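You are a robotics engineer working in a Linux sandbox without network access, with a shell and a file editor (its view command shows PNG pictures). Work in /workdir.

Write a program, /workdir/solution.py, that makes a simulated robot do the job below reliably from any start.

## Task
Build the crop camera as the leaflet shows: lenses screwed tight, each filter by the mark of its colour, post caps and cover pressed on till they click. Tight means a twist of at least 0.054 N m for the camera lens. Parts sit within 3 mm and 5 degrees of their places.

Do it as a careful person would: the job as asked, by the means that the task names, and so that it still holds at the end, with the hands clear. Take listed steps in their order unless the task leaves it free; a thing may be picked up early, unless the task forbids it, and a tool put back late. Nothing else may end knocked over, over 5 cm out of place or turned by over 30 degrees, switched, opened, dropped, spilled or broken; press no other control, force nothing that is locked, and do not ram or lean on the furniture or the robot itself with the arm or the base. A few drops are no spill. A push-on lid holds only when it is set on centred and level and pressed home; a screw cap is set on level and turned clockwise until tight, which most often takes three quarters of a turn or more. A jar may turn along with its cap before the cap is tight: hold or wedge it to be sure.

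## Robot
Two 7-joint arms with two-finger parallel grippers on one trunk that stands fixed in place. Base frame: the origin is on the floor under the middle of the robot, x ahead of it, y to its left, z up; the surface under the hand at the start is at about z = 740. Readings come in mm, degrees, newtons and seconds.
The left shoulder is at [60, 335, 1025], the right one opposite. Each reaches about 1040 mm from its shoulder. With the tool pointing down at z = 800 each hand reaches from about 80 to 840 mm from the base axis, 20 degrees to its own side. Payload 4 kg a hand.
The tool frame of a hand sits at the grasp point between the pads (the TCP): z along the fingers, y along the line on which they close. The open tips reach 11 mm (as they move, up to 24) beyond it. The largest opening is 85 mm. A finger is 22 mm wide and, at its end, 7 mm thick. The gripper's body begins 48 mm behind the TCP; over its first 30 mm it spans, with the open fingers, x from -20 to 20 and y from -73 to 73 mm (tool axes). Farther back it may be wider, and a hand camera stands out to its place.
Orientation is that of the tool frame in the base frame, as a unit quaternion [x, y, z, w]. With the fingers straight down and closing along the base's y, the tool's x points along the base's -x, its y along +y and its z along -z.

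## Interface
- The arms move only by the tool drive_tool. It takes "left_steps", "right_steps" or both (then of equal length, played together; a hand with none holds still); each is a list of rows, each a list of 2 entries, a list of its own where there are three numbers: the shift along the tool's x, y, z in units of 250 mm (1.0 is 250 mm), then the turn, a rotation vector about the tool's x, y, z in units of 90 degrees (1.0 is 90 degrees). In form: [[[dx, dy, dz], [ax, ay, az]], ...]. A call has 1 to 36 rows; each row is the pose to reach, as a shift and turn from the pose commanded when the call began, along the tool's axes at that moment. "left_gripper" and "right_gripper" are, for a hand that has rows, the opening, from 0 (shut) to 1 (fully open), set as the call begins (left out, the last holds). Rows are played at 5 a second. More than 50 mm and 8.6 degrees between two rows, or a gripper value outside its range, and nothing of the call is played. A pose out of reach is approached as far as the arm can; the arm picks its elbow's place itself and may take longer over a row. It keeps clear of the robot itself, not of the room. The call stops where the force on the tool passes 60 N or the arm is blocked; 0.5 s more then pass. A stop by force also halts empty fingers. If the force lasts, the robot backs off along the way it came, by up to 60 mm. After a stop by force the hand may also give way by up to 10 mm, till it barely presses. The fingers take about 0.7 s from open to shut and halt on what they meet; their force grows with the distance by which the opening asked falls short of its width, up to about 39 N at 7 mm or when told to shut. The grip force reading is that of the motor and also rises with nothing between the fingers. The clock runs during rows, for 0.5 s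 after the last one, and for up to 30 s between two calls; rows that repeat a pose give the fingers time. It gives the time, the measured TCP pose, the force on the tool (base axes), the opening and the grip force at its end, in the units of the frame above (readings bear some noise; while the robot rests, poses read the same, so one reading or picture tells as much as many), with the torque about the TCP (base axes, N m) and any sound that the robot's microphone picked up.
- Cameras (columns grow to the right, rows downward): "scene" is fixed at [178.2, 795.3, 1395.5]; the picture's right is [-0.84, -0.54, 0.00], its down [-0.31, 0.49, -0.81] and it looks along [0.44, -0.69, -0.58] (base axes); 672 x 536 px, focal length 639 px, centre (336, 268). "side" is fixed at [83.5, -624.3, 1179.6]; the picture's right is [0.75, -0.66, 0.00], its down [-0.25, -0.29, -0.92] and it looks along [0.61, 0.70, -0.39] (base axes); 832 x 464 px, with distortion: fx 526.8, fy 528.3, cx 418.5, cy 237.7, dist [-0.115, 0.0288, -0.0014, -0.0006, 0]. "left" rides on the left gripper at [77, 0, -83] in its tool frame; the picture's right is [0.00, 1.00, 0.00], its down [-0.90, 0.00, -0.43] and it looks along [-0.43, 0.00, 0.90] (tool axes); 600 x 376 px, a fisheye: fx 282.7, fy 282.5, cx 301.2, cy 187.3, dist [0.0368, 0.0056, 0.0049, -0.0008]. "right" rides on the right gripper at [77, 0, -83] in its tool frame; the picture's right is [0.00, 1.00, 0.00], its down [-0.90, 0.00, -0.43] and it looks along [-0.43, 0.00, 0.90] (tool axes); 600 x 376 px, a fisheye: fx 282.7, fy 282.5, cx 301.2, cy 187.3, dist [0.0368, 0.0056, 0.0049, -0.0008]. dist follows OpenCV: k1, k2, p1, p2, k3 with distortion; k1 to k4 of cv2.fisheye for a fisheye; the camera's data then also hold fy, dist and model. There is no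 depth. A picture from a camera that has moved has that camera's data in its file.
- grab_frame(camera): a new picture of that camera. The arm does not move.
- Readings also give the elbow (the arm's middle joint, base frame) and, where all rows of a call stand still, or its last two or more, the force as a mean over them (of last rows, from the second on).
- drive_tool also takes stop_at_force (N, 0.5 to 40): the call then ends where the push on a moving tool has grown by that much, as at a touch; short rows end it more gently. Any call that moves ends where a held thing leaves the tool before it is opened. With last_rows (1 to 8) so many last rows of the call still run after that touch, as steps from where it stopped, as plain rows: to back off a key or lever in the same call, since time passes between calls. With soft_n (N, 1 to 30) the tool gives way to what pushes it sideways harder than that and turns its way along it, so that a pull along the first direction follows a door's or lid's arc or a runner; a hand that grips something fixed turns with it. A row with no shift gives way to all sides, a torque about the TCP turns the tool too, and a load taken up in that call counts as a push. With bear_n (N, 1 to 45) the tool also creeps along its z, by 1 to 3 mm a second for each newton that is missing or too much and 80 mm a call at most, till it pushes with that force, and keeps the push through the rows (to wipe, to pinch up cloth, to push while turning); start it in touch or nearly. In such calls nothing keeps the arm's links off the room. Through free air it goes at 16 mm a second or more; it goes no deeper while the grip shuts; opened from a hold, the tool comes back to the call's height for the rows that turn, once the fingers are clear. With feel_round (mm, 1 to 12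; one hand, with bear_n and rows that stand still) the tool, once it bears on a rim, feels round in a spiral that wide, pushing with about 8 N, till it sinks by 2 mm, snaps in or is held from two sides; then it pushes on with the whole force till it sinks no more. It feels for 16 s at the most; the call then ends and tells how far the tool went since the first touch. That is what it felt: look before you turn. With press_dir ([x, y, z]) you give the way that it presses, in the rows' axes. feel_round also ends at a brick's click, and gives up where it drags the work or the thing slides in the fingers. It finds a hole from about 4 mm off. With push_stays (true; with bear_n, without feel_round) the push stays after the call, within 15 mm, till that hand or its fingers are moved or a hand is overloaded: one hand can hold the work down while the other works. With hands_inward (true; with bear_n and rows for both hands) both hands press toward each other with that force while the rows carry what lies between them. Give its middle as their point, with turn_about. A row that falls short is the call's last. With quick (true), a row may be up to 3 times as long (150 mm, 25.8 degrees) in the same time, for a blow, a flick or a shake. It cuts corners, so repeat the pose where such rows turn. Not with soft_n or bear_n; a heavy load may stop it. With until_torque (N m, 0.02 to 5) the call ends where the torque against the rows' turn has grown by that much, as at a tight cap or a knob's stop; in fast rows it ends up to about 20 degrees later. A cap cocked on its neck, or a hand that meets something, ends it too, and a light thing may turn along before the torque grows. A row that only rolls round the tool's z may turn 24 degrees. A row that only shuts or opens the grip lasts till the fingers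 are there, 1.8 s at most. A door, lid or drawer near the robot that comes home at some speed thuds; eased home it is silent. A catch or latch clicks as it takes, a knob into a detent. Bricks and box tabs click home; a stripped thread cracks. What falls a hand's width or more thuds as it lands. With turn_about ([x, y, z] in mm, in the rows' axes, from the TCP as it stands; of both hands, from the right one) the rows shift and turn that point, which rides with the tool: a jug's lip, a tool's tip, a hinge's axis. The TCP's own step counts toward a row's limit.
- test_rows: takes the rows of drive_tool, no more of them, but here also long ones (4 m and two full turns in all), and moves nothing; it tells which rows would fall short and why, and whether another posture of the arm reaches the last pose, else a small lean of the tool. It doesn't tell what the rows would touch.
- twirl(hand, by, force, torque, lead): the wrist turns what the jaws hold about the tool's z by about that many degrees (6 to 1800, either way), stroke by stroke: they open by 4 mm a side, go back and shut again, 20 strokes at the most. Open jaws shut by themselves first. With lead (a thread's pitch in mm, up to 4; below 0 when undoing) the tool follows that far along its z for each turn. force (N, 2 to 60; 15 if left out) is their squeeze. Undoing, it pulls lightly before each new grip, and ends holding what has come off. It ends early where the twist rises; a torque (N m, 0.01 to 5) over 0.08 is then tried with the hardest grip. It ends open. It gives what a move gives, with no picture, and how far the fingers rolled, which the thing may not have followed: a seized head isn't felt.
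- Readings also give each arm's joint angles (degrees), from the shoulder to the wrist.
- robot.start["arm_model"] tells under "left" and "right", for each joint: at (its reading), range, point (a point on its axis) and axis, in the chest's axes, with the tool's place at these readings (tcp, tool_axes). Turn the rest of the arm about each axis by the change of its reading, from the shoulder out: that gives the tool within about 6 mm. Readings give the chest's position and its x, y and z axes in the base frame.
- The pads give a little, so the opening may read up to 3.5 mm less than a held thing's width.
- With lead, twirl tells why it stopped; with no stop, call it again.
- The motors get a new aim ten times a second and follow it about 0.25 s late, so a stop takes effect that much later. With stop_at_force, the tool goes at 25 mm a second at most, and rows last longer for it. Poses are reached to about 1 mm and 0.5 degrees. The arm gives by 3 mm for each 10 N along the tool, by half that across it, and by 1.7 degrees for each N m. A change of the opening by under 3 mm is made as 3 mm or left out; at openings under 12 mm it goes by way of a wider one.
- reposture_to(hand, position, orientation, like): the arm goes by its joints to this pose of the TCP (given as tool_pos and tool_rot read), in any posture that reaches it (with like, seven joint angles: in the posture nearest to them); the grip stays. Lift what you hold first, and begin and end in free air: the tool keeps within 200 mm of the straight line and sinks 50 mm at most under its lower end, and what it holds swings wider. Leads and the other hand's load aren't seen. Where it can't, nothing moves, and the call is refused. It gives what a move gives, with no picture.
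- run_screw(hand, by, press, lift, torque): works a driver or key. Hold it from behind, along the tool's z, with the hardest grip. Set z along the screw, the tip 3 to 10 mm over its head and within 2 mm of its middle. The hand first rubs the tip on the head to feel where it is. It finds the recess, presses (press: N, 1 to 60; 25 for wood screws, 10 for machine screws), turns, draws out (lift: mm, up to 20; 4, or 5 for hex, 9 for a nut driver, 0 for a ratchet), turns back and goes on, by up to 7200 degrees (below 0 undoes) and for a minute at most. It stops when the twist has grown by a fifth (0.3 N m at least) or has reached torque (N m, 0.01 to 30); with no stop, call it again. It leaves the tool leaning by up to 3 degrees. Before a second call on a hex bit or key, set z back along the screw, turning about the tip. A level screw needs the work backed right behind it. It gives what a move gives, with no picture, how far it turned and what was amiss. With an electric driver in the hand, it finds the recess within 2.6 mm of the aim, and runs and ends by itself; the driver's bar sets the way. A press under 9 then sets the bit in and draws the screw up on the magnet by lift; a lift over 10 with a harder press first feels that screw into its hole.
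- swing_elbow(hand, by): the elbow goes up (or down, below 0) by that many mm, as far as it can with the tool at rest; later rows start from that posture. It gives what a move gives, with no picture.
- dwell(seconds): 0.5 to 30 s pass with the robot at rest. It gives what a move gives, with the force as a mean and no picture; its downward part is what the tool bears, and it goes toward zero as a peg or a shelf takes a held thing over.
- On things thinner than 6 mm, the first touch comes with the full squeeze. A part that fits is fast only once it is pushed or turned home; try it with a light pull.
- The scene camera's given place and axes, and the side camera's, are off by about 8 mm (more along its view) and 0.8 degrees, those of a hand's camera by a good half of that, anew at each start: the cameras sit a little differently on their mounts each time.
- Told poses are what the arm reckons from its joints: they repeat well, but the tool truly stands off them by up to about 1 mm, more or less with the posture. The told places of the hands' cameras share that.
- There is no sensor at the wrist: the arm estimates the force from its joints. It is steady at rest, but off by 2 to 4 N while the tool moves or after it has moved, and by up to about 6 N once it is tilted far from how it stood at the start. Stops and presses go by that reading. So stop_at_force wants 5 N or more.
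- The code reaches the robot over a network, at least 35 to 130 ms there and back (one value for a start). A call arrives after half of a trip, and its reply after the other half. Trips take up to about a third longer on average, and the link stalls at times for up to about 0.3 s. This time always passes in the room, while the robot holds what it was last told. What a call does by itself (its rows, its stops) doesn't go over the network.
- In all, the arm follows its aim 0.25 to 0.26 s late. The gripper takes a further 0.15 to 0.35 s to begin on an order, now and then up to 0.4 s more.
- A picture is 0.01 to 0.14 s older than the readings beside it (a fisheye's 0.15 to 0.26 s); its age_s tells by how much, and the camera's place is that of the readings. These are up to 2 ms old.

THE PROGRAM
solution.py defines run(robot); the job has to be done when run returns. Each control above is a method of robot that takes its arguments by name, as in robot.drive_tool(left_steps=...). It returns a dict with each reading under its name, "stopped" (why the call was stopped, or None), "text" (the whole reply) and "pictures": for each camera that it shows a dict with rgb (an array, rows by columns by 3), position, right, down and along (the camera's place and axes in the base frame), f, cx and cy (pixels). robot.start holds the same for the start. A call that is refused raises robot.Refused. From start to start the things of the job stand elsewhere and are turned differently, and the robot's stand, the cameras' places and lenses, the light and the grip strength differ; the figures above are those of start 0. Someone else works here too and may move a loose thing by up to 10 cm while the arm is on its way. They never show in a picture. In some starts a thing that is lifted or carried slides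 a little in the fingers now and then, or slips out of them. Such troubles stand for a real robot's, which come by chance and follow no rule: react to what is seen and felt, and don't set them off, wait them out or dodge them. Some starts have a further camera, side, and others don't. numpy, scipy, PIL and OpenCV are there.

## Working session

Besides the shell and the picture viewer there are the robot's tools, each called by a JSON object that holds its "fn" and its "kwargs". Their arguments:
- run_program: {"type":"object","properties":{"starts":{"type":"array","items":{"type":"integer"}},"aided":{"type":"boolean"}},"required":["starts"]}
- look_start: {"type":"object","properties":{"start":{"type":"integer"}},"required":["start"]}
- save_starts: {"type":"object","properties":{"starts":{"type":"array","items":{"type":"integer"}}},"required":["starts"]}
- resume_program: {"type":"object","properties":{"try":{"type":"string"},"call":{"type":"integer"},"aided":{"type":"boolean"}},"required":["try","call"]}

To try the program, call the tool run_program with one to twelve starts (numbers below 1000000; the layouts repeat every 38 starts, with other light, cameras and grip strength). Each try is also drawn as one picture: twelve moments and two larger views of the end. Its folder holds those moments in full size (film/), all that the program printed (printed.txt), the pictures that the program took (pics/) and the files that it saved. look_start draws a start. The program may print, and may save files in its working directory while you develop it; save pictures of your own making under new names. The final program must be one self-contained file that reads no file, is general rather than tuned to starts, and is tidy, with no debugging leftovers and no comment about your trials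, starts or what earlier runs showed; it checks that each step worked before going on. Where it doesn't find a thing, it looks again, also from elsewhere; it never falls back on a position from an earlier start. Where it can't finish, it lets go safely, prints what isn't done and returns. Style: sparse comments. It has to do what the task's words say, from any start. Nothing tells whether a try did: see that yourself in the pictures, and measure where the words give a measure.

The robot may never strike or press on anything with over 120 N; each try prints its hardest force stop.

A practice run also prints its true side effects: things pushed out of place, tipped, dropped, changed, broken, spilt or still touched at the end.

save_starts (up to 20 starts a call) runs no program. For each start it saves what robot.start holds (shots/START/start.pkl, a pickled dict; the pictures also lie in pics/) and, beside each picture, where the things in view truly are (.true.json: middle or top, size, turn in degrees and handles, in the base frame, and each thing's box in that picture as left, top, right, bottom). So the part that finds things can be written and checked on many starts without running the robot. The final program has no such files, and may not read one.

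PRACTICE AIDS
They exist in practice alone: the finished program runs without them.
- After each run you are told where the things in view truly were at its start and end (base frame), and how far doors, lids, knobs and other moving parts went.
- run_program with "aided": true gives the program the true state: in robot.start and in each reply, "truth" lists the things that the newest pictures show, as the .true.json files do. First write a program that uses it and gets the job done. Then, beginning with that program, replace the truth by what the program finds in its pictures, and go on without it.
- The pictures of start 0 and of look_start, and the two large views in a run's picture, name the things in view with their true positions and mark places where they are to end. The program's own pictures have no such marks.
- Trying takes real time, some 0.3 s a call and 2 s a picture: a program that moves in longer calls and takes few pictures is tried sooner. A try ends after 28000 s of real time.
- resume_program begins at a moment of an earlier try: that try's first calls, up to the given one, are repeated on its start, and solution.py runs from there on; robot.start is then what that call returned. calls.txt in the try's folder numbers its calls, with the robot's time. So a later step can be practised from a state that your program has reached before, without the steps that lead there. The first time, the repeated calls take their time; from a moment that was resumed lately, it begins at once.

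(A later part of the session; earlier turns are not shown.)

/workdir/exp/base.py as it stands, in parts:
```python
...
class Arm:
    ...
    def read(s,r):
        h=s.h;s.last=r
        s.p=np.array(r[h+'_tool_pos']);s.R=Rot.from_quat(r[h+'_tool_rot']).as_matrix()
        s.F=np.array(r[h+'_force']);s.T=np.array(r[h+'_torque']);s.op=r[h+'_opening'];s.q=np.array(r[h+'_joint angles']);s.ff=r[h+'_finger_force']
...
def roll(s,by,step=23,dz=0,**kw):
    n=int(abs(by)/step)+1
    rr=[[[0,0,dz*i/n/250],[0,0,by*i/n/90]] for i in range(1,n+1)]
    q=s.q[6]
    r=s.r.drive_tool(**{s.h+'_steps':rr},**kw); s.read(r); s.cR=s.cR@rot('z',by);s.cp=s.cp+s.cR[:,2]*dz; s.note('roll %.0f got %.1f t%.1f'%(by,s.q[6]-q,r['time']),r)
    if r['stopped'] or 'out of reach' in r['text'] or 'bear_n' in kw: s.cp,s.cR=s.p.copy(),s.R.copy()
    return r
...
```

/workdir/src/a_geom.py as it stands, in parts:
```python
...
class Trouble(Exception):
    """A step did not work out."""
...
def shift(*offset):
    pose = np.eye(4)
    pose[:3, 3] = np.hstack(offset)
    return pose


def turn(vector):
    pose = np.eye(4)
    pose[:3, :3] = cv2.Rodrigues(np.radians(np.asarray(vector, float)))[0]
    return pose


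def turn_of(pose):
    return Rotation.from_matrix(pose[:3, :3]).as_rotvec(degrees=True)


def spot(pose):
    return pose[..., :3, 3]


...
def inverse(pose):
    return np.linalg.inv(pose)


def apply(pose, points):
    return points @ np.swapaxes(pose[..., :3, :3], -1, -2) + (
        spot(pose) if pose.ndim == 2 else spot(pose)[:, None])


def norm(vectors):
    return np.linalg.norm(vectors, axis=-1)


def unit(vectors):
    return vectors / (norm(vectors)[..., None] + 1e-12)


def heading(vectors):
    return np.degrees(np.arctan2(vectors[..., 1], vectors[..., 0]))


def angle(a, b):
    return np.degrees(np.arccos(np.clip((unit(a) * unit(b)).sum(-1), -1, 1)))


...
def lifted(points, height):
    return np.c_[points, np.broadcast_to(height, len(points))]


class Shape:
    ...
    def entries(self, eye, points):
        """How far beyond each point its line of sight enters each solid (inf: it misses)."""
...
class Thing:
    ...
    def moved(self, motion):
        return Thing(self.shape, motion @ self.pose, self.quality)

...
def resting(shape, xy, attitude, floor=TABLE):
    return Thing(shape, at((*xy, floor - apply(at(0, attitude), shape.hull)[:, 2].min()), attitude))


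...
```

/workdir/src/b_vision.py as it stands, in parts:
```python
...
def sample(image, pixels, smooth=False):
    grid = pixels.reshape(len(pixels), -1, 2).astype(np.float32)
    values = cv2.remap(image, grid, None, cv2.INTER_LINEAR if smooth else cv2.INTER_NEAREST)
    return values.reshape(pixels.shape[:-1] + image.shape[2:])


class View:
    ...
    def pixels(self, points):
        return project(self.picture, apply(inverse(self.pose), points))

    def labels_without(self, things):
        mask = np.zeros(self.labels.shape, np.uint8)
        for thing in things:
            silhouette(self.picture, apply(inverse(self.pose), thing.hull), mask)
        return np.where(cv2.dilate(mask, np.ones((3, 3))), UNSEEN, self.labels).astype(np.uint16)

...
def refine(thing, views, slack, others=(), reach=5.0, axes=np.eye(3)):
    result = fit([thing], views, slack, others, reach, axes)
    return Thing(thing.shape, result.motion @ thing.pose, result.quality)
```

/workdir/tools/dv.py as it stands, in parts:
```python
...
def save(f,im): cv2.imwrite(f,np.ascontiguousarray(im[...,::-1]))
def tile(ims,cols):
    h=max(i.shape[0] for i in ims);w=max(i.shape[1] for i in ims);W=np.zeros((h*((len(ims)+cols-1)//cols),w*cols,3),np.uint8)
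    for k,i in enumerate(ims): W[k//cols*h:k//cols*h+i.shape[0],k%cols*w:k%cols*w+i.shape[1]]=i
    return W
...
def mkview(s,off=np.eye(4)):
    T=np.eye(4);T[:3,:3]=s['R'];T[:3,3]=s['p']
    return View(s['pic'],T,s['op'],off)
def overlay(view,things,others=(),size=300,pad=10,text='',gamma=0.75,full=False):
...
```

View /workdir/v/a.png

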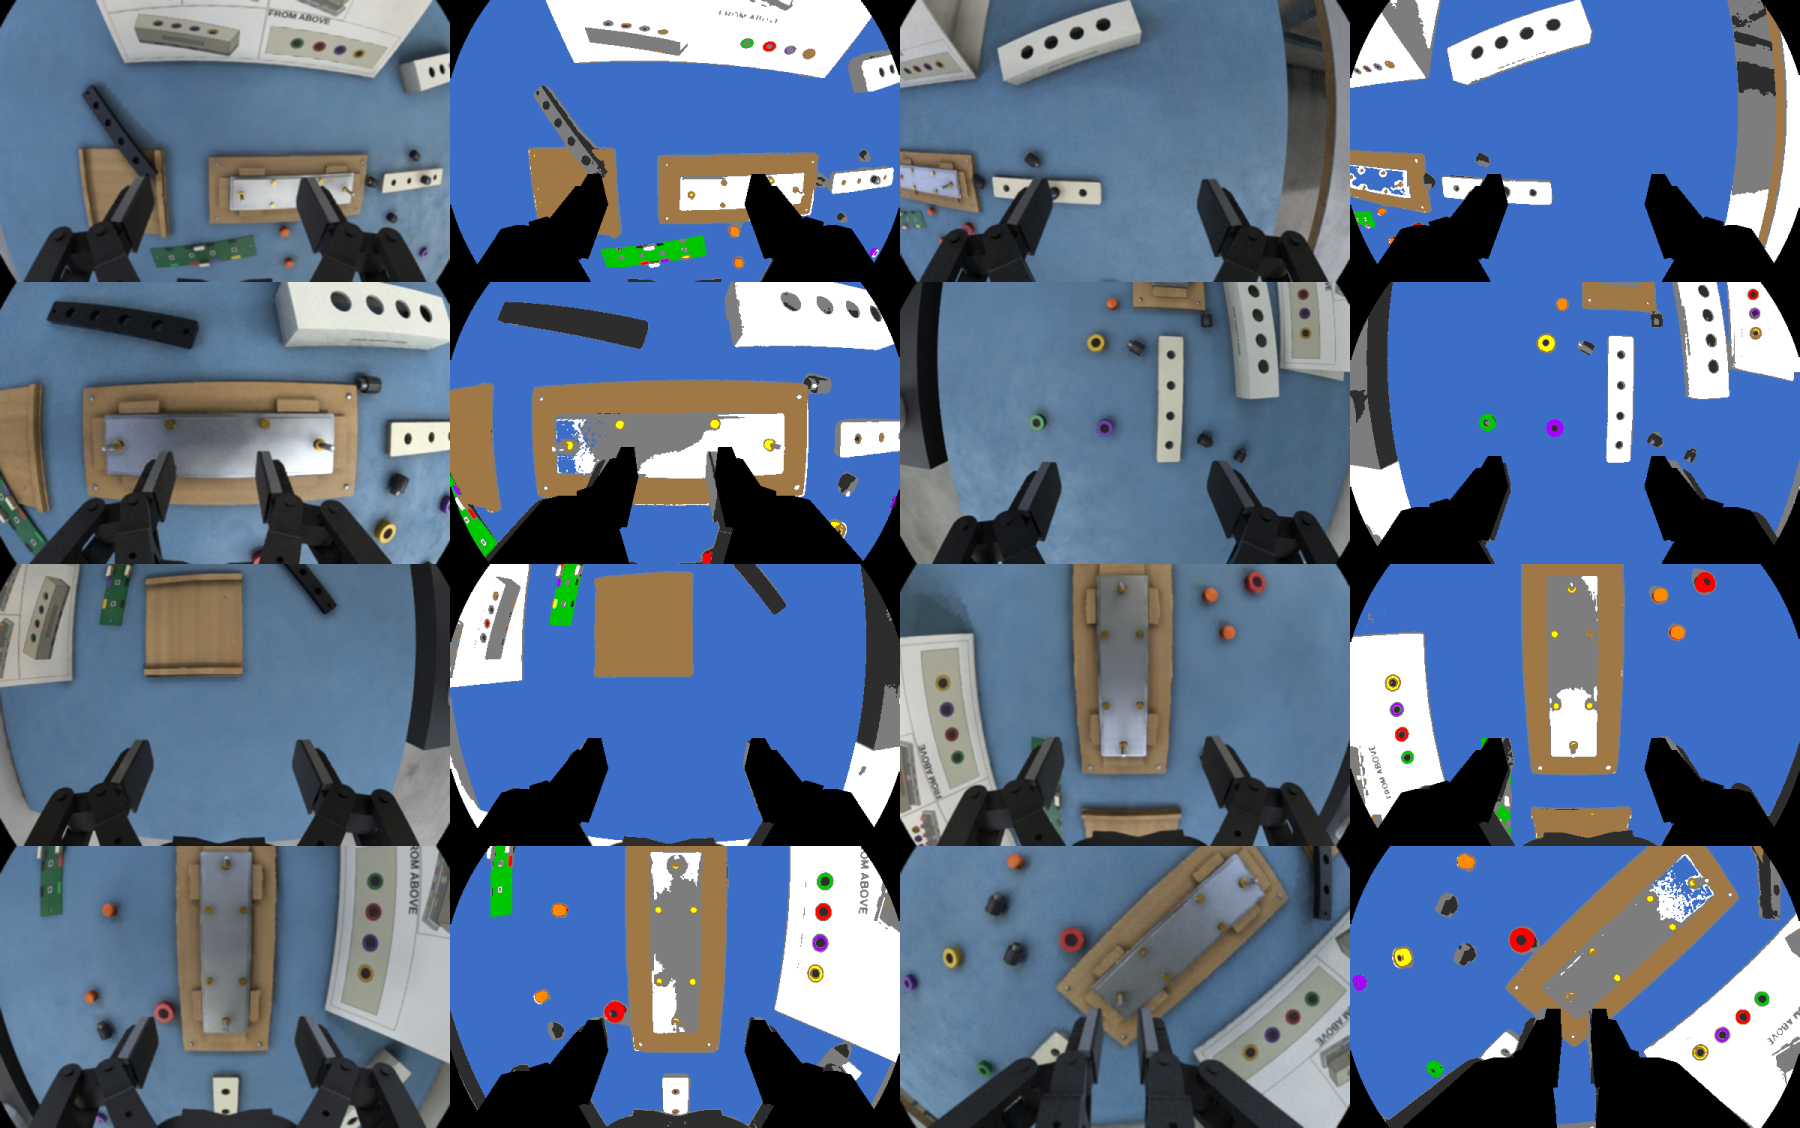

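```bash
cd /workdir; cat > src/c_find.py <<'E'


# ---------------------------------------------------------------- finding things

class Chart:
    """A level grid on which pictures are laid out as seen from above."""

    def __init__(self, low, high, cell):
        self.cell = cell
        self.grid = np.dstack(np.meshgrid(*(np.arange(a, b, cell) for a, b in zip(low, high)), indexing="ij"))

    def layers(self, views, hidden, tint, height):
        """For each view: +1 where it shows the tint, -1 where another, 0 where it cannot tell."""
        points = np.dstack([self.grid, np.full(self.grid.shape[:2], height)])
        for view in views:
            labels = sample(view.labels_without(hidden), view.pixels(points))
            steepness = (view.pose[2, 3] - height) / norm(points - spot(view.pose))
            seen = (labels != UNSEEN) & (steepness > 0.42)
            yield np.float32(np.where(labels & tint, 1, -1) * seen), steepness ** 4 * seen

    def blend(self, views, hidden, tint, height):
        signs, weights = np.array(list(self.layers(views, hidden, tint, height))).swapaxes(0, 1)
        return np.float32((signs * weights).sum(0) / (weights.sum(0) + 1e-3))

    def stencil(self, patches, yaw):
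        """A filter made of rectangles or discs (length, width, offset, weight), each lying on the last."""
        reach = int(max(np.hypot(p[0] / 2, p[1] / 2 + abs(p[2])) for p in patches) / self.cell) + 1
        steps = np.arange(-reach, reach + 1) * self.cell
        u, v = np.moveaxis(np.dstack(np.meshgrid(steps, steps, indexing="ij")) @ turn(Z * yaw)[:2, :2], 2, 0)
        zones = np.zeros(u.shape, int)
        for zone, (length, width, offset, _) in enumerate(patches, 1):
            inside = (abs(u) < length / 2) & (abs(v - offset) < width / 2) if width else np.hypot(u, v) < length / 2
            zones[inside] = zone
        return np.float32(sum(p[3] * (zones == k) / (zones == k).sum() for k, p in enumerate(patches, 1)))

    def peaks(self, layers, patches, yaws, allowed, least, spacing, most):
        """The best matches of a stencil, as place and yaw."""
        best, best_yaw = np.full(self.grid.shape[:2], -9.0), np.zeros(self.grid.shape[:2])
        for layer, yaw in product(layers, yaws):
            score = cv2.filter2D(layer, -1, self.stencil(patches, yaw), borderType=cv2.BORDER_CONSTANT)
            best_yaw[score > best] = yaw
            best = np.maximum(best, score)
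        best[~allowed(self.grid)] = -9
        found = []
        while best.max() > least and len(found) < most:
            cell = np.unravel_index(best.argmax(), best.shape)
            found.append((self.grid[cell], best_yaw[cell]))
            best[norm(self.grid - self.grid[cell]) < spacing] = -9
        return found


BENCH_AREA = ((150, -750), (1120, 750))


def nearest_views(views, thing, count):
    """The views that show a thing most fully and from nearest by."""
    def merit(view):
        seen = (sample(view.labels, view.pixels(thing.hull)) != UNSEEN).mean()
        return seen ** 2 / norm(thing.position - spot(view.pose))
    return [view for view in sorted(views, key=merit, reverse=True)[:count] if merit(view) > 0] or views[:1]


def best_of(guesses, views, slack, others, reach, bias=lambda thing: 0):
    fits = [refine(guess, views, slack, others, reach) for guess in guesses]
    return max(fits, key=lambda thing: thing.quality + bias(thing))


def table_top(views):
    """A test for whether places lie on the table."""
    chart = Chart(*BENCH_AREA, 8)
    blue = cv2.morphologyEx(np.uint8(chart.blend(views, (), BLUE, TABLE) > 0.5), cv2.MORPH_OPEN, np.ones((5, 5)))
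    corners = cv2.convexHull(np.float32(chart.grid[blue > 0]))[:, 0]
    inward = unit(np.roll(corners, -1, 0) - corners)[:, ::-1] * [-1, 1]
    return lambda places: (places @ inward.T - (corners * inward).sum(1)).min(-1) > 25


def find_leaflet(views):
    chart = Chart(*BENCH_AREA, 6)
    patches = ((480, 150, 35, -0.6), (420, 110, 55, 1))
    ahead = lambda places: (places[..., 0] > 450) & (places[..., 0] < 980) & (abs(places[..., 1]) < 550)
    peaks = chart.peaks([chart.blend(views, (), ANY & ~BLUE & ~WOOD, TABLE + 3)], patches, range(-135, -44, 3),
                        ahead, 1.0, 60, 1)
    for place, yaw in peaks:
        guess = Thing(LEAFLET, shift(place, TABLE + 2) @ turn(Z * yaw) @ turn(X * LEAN))
        return refine(guess, views, (12, 12, 0.5, 1, 1, 3), reach=10)


LEAN = 60


def find_long(shape, views, others, allowed, area=BENCH_AREA):
    """The best match for one of the big things, or None."""
    chart = Chart(*area, 3)
    hidden = [t for t in others if t.shape not in (JIG, TRAY) and (t.shape.tint & shape.tint or t.shape is LEAFLET)]
    patches = [(shape.length + 24, shape.width + 24, 0, -0.5), (shape.length, shape.width, 0, 1)]
    if shape is JIG:
        patches.append((196, 50, 0, -0.3))
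    if shape is TRAY:
        hidden += [t for t in others if t.shape in (JIG, BOARD, MOUNT)]
    layer = chart.blend(views, hidden, shape.tint, TABLE + (40 if shape is COVER else 7))
    found = []
    for place, yaw in chart.peaks([layer], patches, range(0, 180, 5), allowed, 0.55, 70, 3):
        guess = resting(shape, place, turn(Z * yaw))
        chosen = nearest_views(views, guess, 3)
        if shape in (BOARD, MOUNT):
            found.append(settle_long(guess.moved(shift(Z * 5)), chosen, others))
        else:
            guesses = [guess] + [Thing(shape, guess.pose @ turn(Z * 90))] * (shape is TRAY)
            found.append(best_of(guesses, chosen, (8, 8, 0.3, 0.1, 0.1, 4), others, 9))
    return max((t for t in found if t.quality > 0.3), key=lambda t: t.quality, default=None)


def settle_long(guess, views, others):
    """Fits a board or mount that may lie propped on something, and finds the board's marked side."""
    level = at(guess.position, turn(Z * heading(guess.pose[:, 0])))
    guesses = [guess.pose] + [level @ turn(X * roll) for roll in (-28, 0, 28)]
    fits = [refine(Thing(guess.shape, pose), views, (8, 8, 6, 15, 5, 4), others, 8, level[:3, :3]) for pose in guesses]
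    best = max(fits, key=lambda thing: thing.quality)
    if best.shape is BOARD:
        turned = Thing(BOARD, best.pose @ turn(Z * 180), best.quality)
        best = max(best, turned, key=lambda board: read_marks(board, views)[1:].sum())
    return best


def read_marks(board, views):
    """How much of each band colour (rows) shows at each of the board's marks (columns)."""
    patch = np.array([[(port + x, y, 1) for x in range(-6, 7, 2) for y in (-19, -18, -17)] for port in PORTS])
    labels = np.hstack([sample(view.labels, view.pixels(apply(board.pose, patch))) for view in views])
    tints = [tint | WOOD * (tint == YELLOW) for tint in BANDS.values()]
    return np.array([((labels & tint) > 0).mean(1) for tint in tints])


def floor_under(place, things):
    top = TABLE
    for thing in things:
        local = inverse(thing.pose)
        eye, point = apply(local, np.array([[*place, 2000], [*place, TABLE]]))
        top = max(top, TABLE - thing.shape.entries(eye, point[None]).min())
    return top


def settle_small(shape, place, views, others):
    """Fits a small round part that may stand, lie or stand on its head."""
    floor = floor_under(place, [t for t in others if t.shape in (JIG, TRAY, RACK, BOARD, BACK)])
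    attitudes = [turn(Z * yaw) @ turn(Y * 90) for yaw in range(0, 360 if shape is LENS else 180, 30)]
    guesses = [resting(shape, place, attitude, floor) for attitude in attitudes + [np.eye(4)]]
    usual = lambda thing: 0.06 * ((thing.pose[2, 2] > 0.7) != (shape is LENS))
    return max((refine_small(guess, views, others, 4) for guess in guesses), key=lambda t: t.quality + usual(t))


def refine_small(thing, views, others, reach):
    lying = abs(thing.pose[2, 2]) < 0.7
    return refine(thing, views, (5, 5, 1.5, 6, 6, 20) if lying else (5, 5, 0.7, 1, 1, 1), others, reach)


def find_small(shape, views, others, allowed, count, area=BENCH_AREA):
    """Up to count parts of one of the small kinds, the surest first."""
    found = []
    for rack in (t for t in others if t.shape is RACK and shape is LENS):
        for hole in RACK_HOLES:
            guess = Thing(LENS, rack.pose @ shift(hole, 0, 4.5))
            chosen = nearest_views(views, guess, 2)
            barrel = apply(guess.pose, lifted(rim(rod(16, 0, 0, ANY), 3.0)[0], 9))
            labels = np.hstack([sample(view.labels, view.pixels(barrel)) for view in chosen])
            known = any(t.shape is LENS and norm(t.position - guess.position) < 12 for t in others)
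            if ((labels & BLACK) > 0).sum() > 0.75 * max((labels != UNSEEN).sum(), 10) and not known:
                found.append(refine(guess, chosen, (1.5, 1.5, 0.5, 1, 1, 1), others, 2))
    chart = Chart(*area, 2)
    hidden = [t for t in others + found if t.shape not in (JIG, TRAY) and (t.shape is not RACK or shape is LENS)]
    layers = [layer for layer, _ in chart.layers(views, hidden, shape.tint, TABLE + 9)]
    patches = ((shape.width + 22, 0, 0, -0.6), (shape.width + 12, 0, 0, 0), (shape.width, 0, 0, 1))
    for place, _ in chart.peaks(layers, patches, [0], allowed, 0.3, 22, count + 3):
        thing = settle_small(shape, place, nearest_views(views, resting(shape, place, np.eye(4)), 2), others)
        if thing.quality > 0.3 and all(norm(thing.position - other.position) > 13 for other in found):
            found.append(thing)
    return sorted(found, key=lambda thing: -thing.quality)[:count]


def camera_offset(views, jig):
    """How a camera really sits on its mount, and where the jig is, from several views of the jig."""
    sightings = []
    for view in views:
        group = [jig, Thing(BACK, jig.pose)]
        result = fit(group, [view], (6, 6, 6, 0.5, 0.5, 1), reach=8)
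        spread = np.linalg.inv(result.information + 1e-3 * np.eye(6)) + np.diag([0.5] * 3 + [0.01] * 3)
        if result.quality > 0.35 and result.count > 40:
            sightings.append((view.told, inverse(view.pose) @ result.motion @ jig.pose,
                              np.linalg.inv(np.linalg.cholesky(spread))))
    if len(sightings) < 2:
        raise Trouble("the jig is not seen well enough")

    def unpack(x):
        return shift(x[:3]) @ turn(x[3:6]), at(jig.position + (*x[6:8], 0), turn(Z * x[8]) @ jig.pose)

    def misfit(x):
        offset, pose = unpack(x)
        seen = [(told @ offset @ sighting, scale) for told, sighting, scale in sightings]
        errors = [scale @ np.r_[spot(one) - spot(pose), turn_of(one @ inverse(pose))] for one, scale in seen]
        return np.r_[np.ravel(errors), x[:3] / 5, x[3:6] / 0.5]

    offset, pose = unpack(least_squares(misfit, np.zeros(9), loss="soft_l1", diff_step=None).x)
    return offset, Thing(JIG, pose)
E
cat > tools/t2.py <<'E'
exec(open('tools/dv.py').read())
def truth(S):
    T={}
    for s in S:
        for t in s['truth']: T[(t['name'],tuple(np.round(np.array(t['centre'])/6)))]=t
    return list(T.values())
def cmp(th,T):
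    key={'board':'board','lens mount':'mount','cover':'cover','post cap':'cap','lens':'camera lens','jig':'back','leaflet':'leaflet'}.get(th.shape.name,'filter' if 'filter' in th.shape.name else '??')
    c=apply(th.pose,np.array([0,0,4.7 if th.shape is BOARD else 18 if th.shape is JIG else 0]))
    ts=sorted([t for t in T if key in t['name']],key=lambda t:norm(c-t['centre']))
    s='%-13s q%.2f %s tilt %3.0f yaw %4.0f'%(th.shape.name,th.quality,c.round(1),angle(th.pose[:3,2],Z),heading(-th.pose[:,2] if th.shape.round else th.pose[:,0]))
    if ts: s+=' | err %s tilt %d yaw %d'%((c-ts[0]['centre']).round(1),ts[0]['tilt'],ts[0]['yaw'])
    return s
if __name__=='__main__':
  for r in sys.argv[1:]:
    S=pickle.load(open(f'runs/013_start{r}/shots.pkl','rb'));T=truth(S);t0=time.time()
    V=[mkview(s) for s in S if s['tag']=='survey']
    on=table_top(V);jig=find_long(JIG,V,[],on);print(r,cmp(jig,T),time.time()-t0)
    off={}
    for h in('left','right'):
        off[h],j=camera_offset([mkview(s) for s in S if s['hand']==h],jig);print(h,spot(off[h]),turn_of(off[h]),cmp(j,T),heading(j.pose[:,0]))
    V=[mkview(s,off[s['hand']]) for s in S if s['tag']=='survey']
    things=[j,Thing(BACK,j.pose)];things+=[find_leaflet(V)]
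    for sh in(COVER,RACK,BOARD,MOUNT,TRAY): things.append(find_long(sh,V,things,on));assert things[-1],sh.name
    for sh,n in[(f,1) for f in FILTERS.values()]+[(CAP,2),(LENS,4)]: things+=find_small(sh,V,things,on,n)
    for t in things[2:]: print('  ',cmp(t,T))
    print(time.time()-t0)
  save('v/a.png',tile([overlay(v,things,size=(600,376),full=True) for v in V],3))
E
python3 tools/t2.py 38 41
```

```text
38 jig           q0.35 [610.1 151.4 766.8] tilt   0 yaw   90 | err [ 0.1  1.4 -0.2] tilt 0 yaw -90 0.9507415294647217
left [ 0.88  1.   -0.76] [ 0.14  0.01 -0.05] jig           q0.00 [610.  150.1 766.8] tilt   0 yaw   90 | err [-0.   0.1 -0.2] tilt 0 yaw -90 90.05015883123635
right [ 1.48 -0.87  4.03] [ 0.13 -0.25 -0.08] jig           q0.00 [611.8 150.5 766.8] tilt   0 yaw   90 | err [ 1.8  0.5 -0.2] tilt 0 yaw -90 89.91988480547238
   leaflet       q0.53 [807.9 212.1 742.8] tilt  62 yaw  -92 | err [ -95.1    4.1 -130.2] tilt 0 yaw -92
   cover         q0.68 [ 837.8 -172.5  761.5] tilt   0 yaw  107 | err [ 1.8  0.5 -0.5] tilt 0 yaw 107
   rack          q0.46 [ 611.2 -124.6  749.9] tilt   0 yaw   90
   board         q0.65 [488.6 300.4 745.2] tilt   1 yaw  -79 | err [-0.4  0.4  0.2] tilt 0 yaw -79
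   lens mount    q0.68 [703.5 431.8 752.2] tilt   6 yaw   40 | err [ 0.5 -0.2  1.2] tilt 5 yaw -140
   tray          q0.61 [599.2 433.2 744.8] tilt   0 yaw   90
   green filter  q0.81 [ 384.4 -146.5  745. ] tilt   1 yaw  -25 | err [ 1.4  0.5 -1. ] tilt 0 yaw -127
   red filter    q0.81 [514.1  53.7 746.5] tilt   0 yaw  -45 | err [ 1.1 -0.3  0.5] tilt 0 yaw 7
   purple filter q0.71 [ 414.3 -227.6  745.3] tilt   1 yaw   -8 | err [ 1.3  0.4 -0.7] tilt 0 yaw -161
   yellow filter q0.67 [468.6 -50.2 746.3] tilt   1 yaw   56 | err [ 0.6 -0.2  0.3] tilt 0 yaw -84
   post cap      q0.81 [536.4 160.8 746.9] tilt   1 yaw  -76 | err [ 0.4 -0.2 -0.1] tilt 0 yaw 108
   post cap      q0.79 [468.  145.4 747. ] tilt   1 yaw -116 | err [ 0.   0.4 -0. ] tilt 0 yaw 137
   lens          q0.66 [ 660.3 -112.8  749. ] tilt  93 yaw -122 | err [1.3 0.2 0. ] tilt 90 yaw -122
   lens          q0.61 [534.7 -74.3 749.4] tilt  87 yaw -118 | err [ 0.7 -0.3  0.4] tilt 90 yaw -120
   lens          q0.60 [ 612.  -146.7  754.7] tilt   1 yaw -155 | err [2.  1.3 0.7] tilt 0 yaw -90
   lens          q0.54 [617.    3.7 751.3] tilt  99 yaw   71 | err [1.  0.7 0.3] tilt 103 yaw -66
15.397976160049438
41 jig           q0.39 [711.9  46.8 767.1] tilt   0 yaw   90 | err [ 1.9 -3.2  0.1] tilt 0 yaw -90 0.8140842914581299
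left [0.77 2.11 0.85] [ 0.02 -0.25 -0.2 ] jig           q0.00 [710.5  49.3 767.1] tilt   0 yaw   90 | err [ 0.5 -0.7  0.1] tilt 0 yaw -90 89.99094194382177
right [-1.71 -5.93  2.32] [ 0.15 -0.13 -0.49] jig           q0.00 [711.3  48.1 767.1] tilt   0 yaw   90 | err [ 1.3 -1.9  0.1] tilt 0 yaw -90 90.09081213710293
   leaflet       q0.47 [939.7  69.4 741.9] tilt  60 yaw  -99 | err [ -93.3   13.4 -131.1] tilt 0 yaw -99
   cover         q0.56 [ 783.4 -238.2  760.7] tilt   0 yaw   85 | err [ 1.4 -1.2 -1.3] tilt 0 yaw -96
   rack          q0.43 [ 711.6 -227.   749.7] tilt   0 yaw   90
   board         q0.64 [593.2 276.3 754.9] tilt   6 yaw   -4 | err [0.2 0.3 0.9] tilt 5 yaw -4
   lens mount    q0.53 [813.7 281.8 752. ] tilt  30 yaw   49 | err [ 0.7 -0.2  1. ] tilt 29 yaw -131
   tray          q0.53 [702.5 333.2 744.1] tilt   0 yaw   90
   green filter  q0.52 [ 631.4 -318.4  745.1] tilt   1 yaw  151 | err [ 0.4 -1.4 -0.9] tilt 0 yaw 84
   red filter    q0.81 [ 600.2 -139.6  745.4] tilt   0 yaw   26 | err [ 0.2 -1.6 -0.6] tilt 0 yaw 99
   purple filter q0.59 [ 632.6 -400.8  745.3] tilt   1 yaw  171 | err [ 1.6 -1.8 -0.7] tilt 0 yaw -80
   yellow filter q0.49 [ 600.1 -139.6  745.4] tilt   0 yaw  -40 | err [ 0.1 -1.6 -0.6] tilt 0 yaw 99
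   post cap      q0.67 [577.5 134.4 746. ] tilt   0 yaw  -56 | err [ 0.5 -0.6 -1. ] tilt 0 yaw -92
   post cap      q0.65 [570.2  82.2 745.8] tilt   1 yaw  102 | err [ 0.2 -0.8 -1.2] tilt 0 yaw -8
   lens          q0.62 [607.   11.9 748.3] tilt  91 yaw  170 | err [ 0.  -1.1 -0.7] tilt 90 yaw 169
   lens          q0.44 [ 698.3 -339.7  748.4] tilt  88 yaw   33 | err [ 1.3 -0.7 -0.6] tilt 90 yaw 35
   lens          q0.39 [ 711.  -248.3  754.4] tilt   0 yaw -115 | err [ 1.  -0.3  0.4] tilt 0 yaw -90
   lens          q0.39 [ 711.6 -203.8  753.9] tilt   1 yaw  126 | err [ 1.6 -0.8 -0.1] tilt 0 yaw -90
15.242877006530762
```

View /workdir/v/a.png

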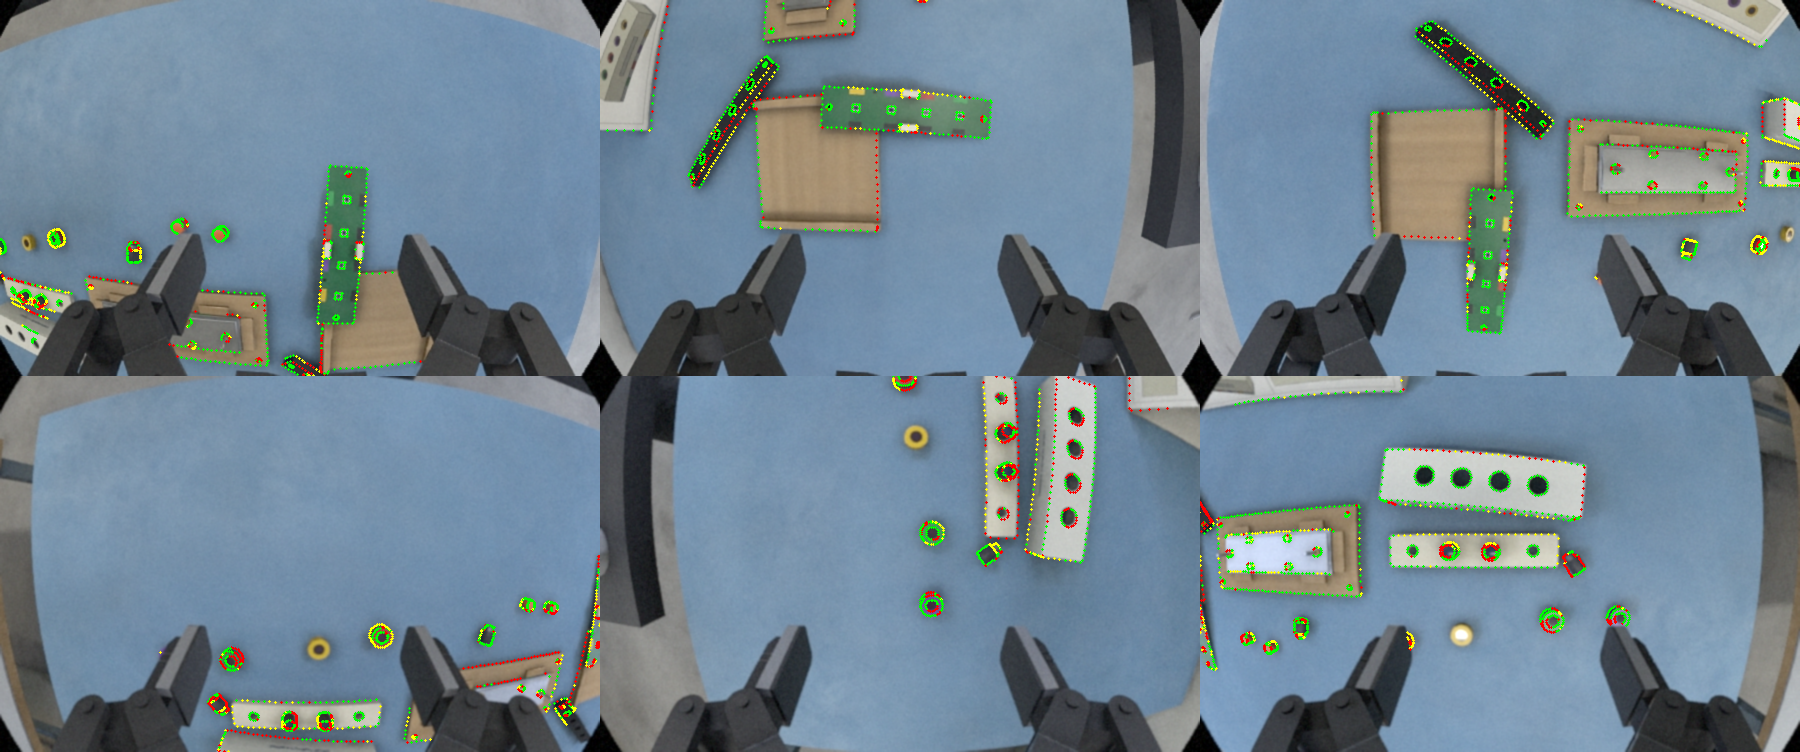

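```bash
cd /workdir; python3 - <<'E'
s=open('src/c_find.py').read()
s=s.replace("layers = [layer for layer, _ in chart.layers(views, hidden, shape.tint, TABLE + 9)]","layers = [np.maximum(layer, 0) for layer, _ in chart.layers(views, hidden, shape.tint, TABLE + 9)]")
s=s.replace("nearest_views(views, resting(shape, place, np.eye(4)), 2), others)","nearest_views(views, resting(shape, place, np.eye(4)), 1), others)")
s=s.replace("[0], allowed, 0.3, 22, count + 3)","[0], allowed, 0.3, 22, count + 2)")
open('src/c_find.py','w').write(s)
E
python3 -m cProfile -s tottime tools/t2.py 41 | grep -v "^   [a-z]" | head -32
```

```text
41 jig           q0.39 [711.9  46.8 767.1] tilt   0 yaw   90 | err [ 1.9 -3.2  0.1] tilt 0 yaw -90 0.8920960426330566
left [0.77 2.11 0.85] [ 0.02 -0.25 -0.2 ] jig           q0.00 [710.5  49.3 767.1] tilt   0 yaw   90 | err [ 0.5 -0.7  0.1] tilt 0 yaw -90 89.99094194382177
right [-1.71 -5.93  2.32] [ 0.15 -0.13 -0.49] jig           q0.00 [711.3  48.1 767.1] tilt   0 yaw   90 | err [ 1.3 -1.9  0.1] tilt 0 yaw -90 90.09081213710293
11.265676021575928
         5309217 function calls (5292040 primitive calls) in 12.370 seconds

   Ordered by: internal time

      283    2.093    0.007    2.093    0.007 {filter2D}
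   176412    1.471    0.000    1.471    0.000 {method 'reduce' of 'numpy.ufunc' objects}
    13839    0.989    0.000    1.245    0.000 b_vision.py:8(project)
    13516    0.800    0.000    1.863    0.000 a_geom.py:184(entries)
    52642    0.584    0.000    0.820    0.000 _index_tricks_impl.py:344(__getitem__)
    43186    0.401    0.000    0.482    0.000 a_geom.py:54(apply)
      192    0.391    0.002    0.391    0.002 b_vision.py:40(<lambda>)
    47477    0.262    0.000    0.890    0.000 _linalg.py:2623(norm)
     1290    0.217    0.000    0.822    0.001 b_vision.py:102(find_edges)
       98    0.202    0.002    1.786    0.018 c_find.py:12(layers)
       13    0.197    0.015    2.847    0.219 c_find.py:36(peaks)
     1482    0.187    0.000    1.306    0.001 a_geom.py:156(edges)
    13839    0.186    0.000    0.254    0.000 _polynomial_impl.py:711(polyval)
      170    0.185    0.001    5.451    0.032 b_vision.py:129(fit)
    31011    0.175    0.000    0.387    0.000 _linalg.py:557(inv)
     6795    0.164    0.000    0.164    0.000 {remap}
   338348    0.155    0.000    0.155    0.000 {built-in method numpy.array}
     1308    0.139    0.000    3.872    0.003 b_vision.py:82(outline)
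       12    0.125    0.010    0.269    0.022 c_find.py:74(<lambda>)
    27072    0.121    0.000    0.195    0.000 _stride_tricks_impl.py:340(_broadcast_to)
       24    0.099    0.004    0.949    0.040 b_vision.py:58(__init__)
       48    0.094    0.002    0.269    0.006 b_vision.py:31(chroma)
    88/85    0.091    0.001    0.095    0.001 {built-in method _imp.create_dynamic}
    30565    0.088    0.000    0.318    0.000 a_geom.py:63(unit)
```

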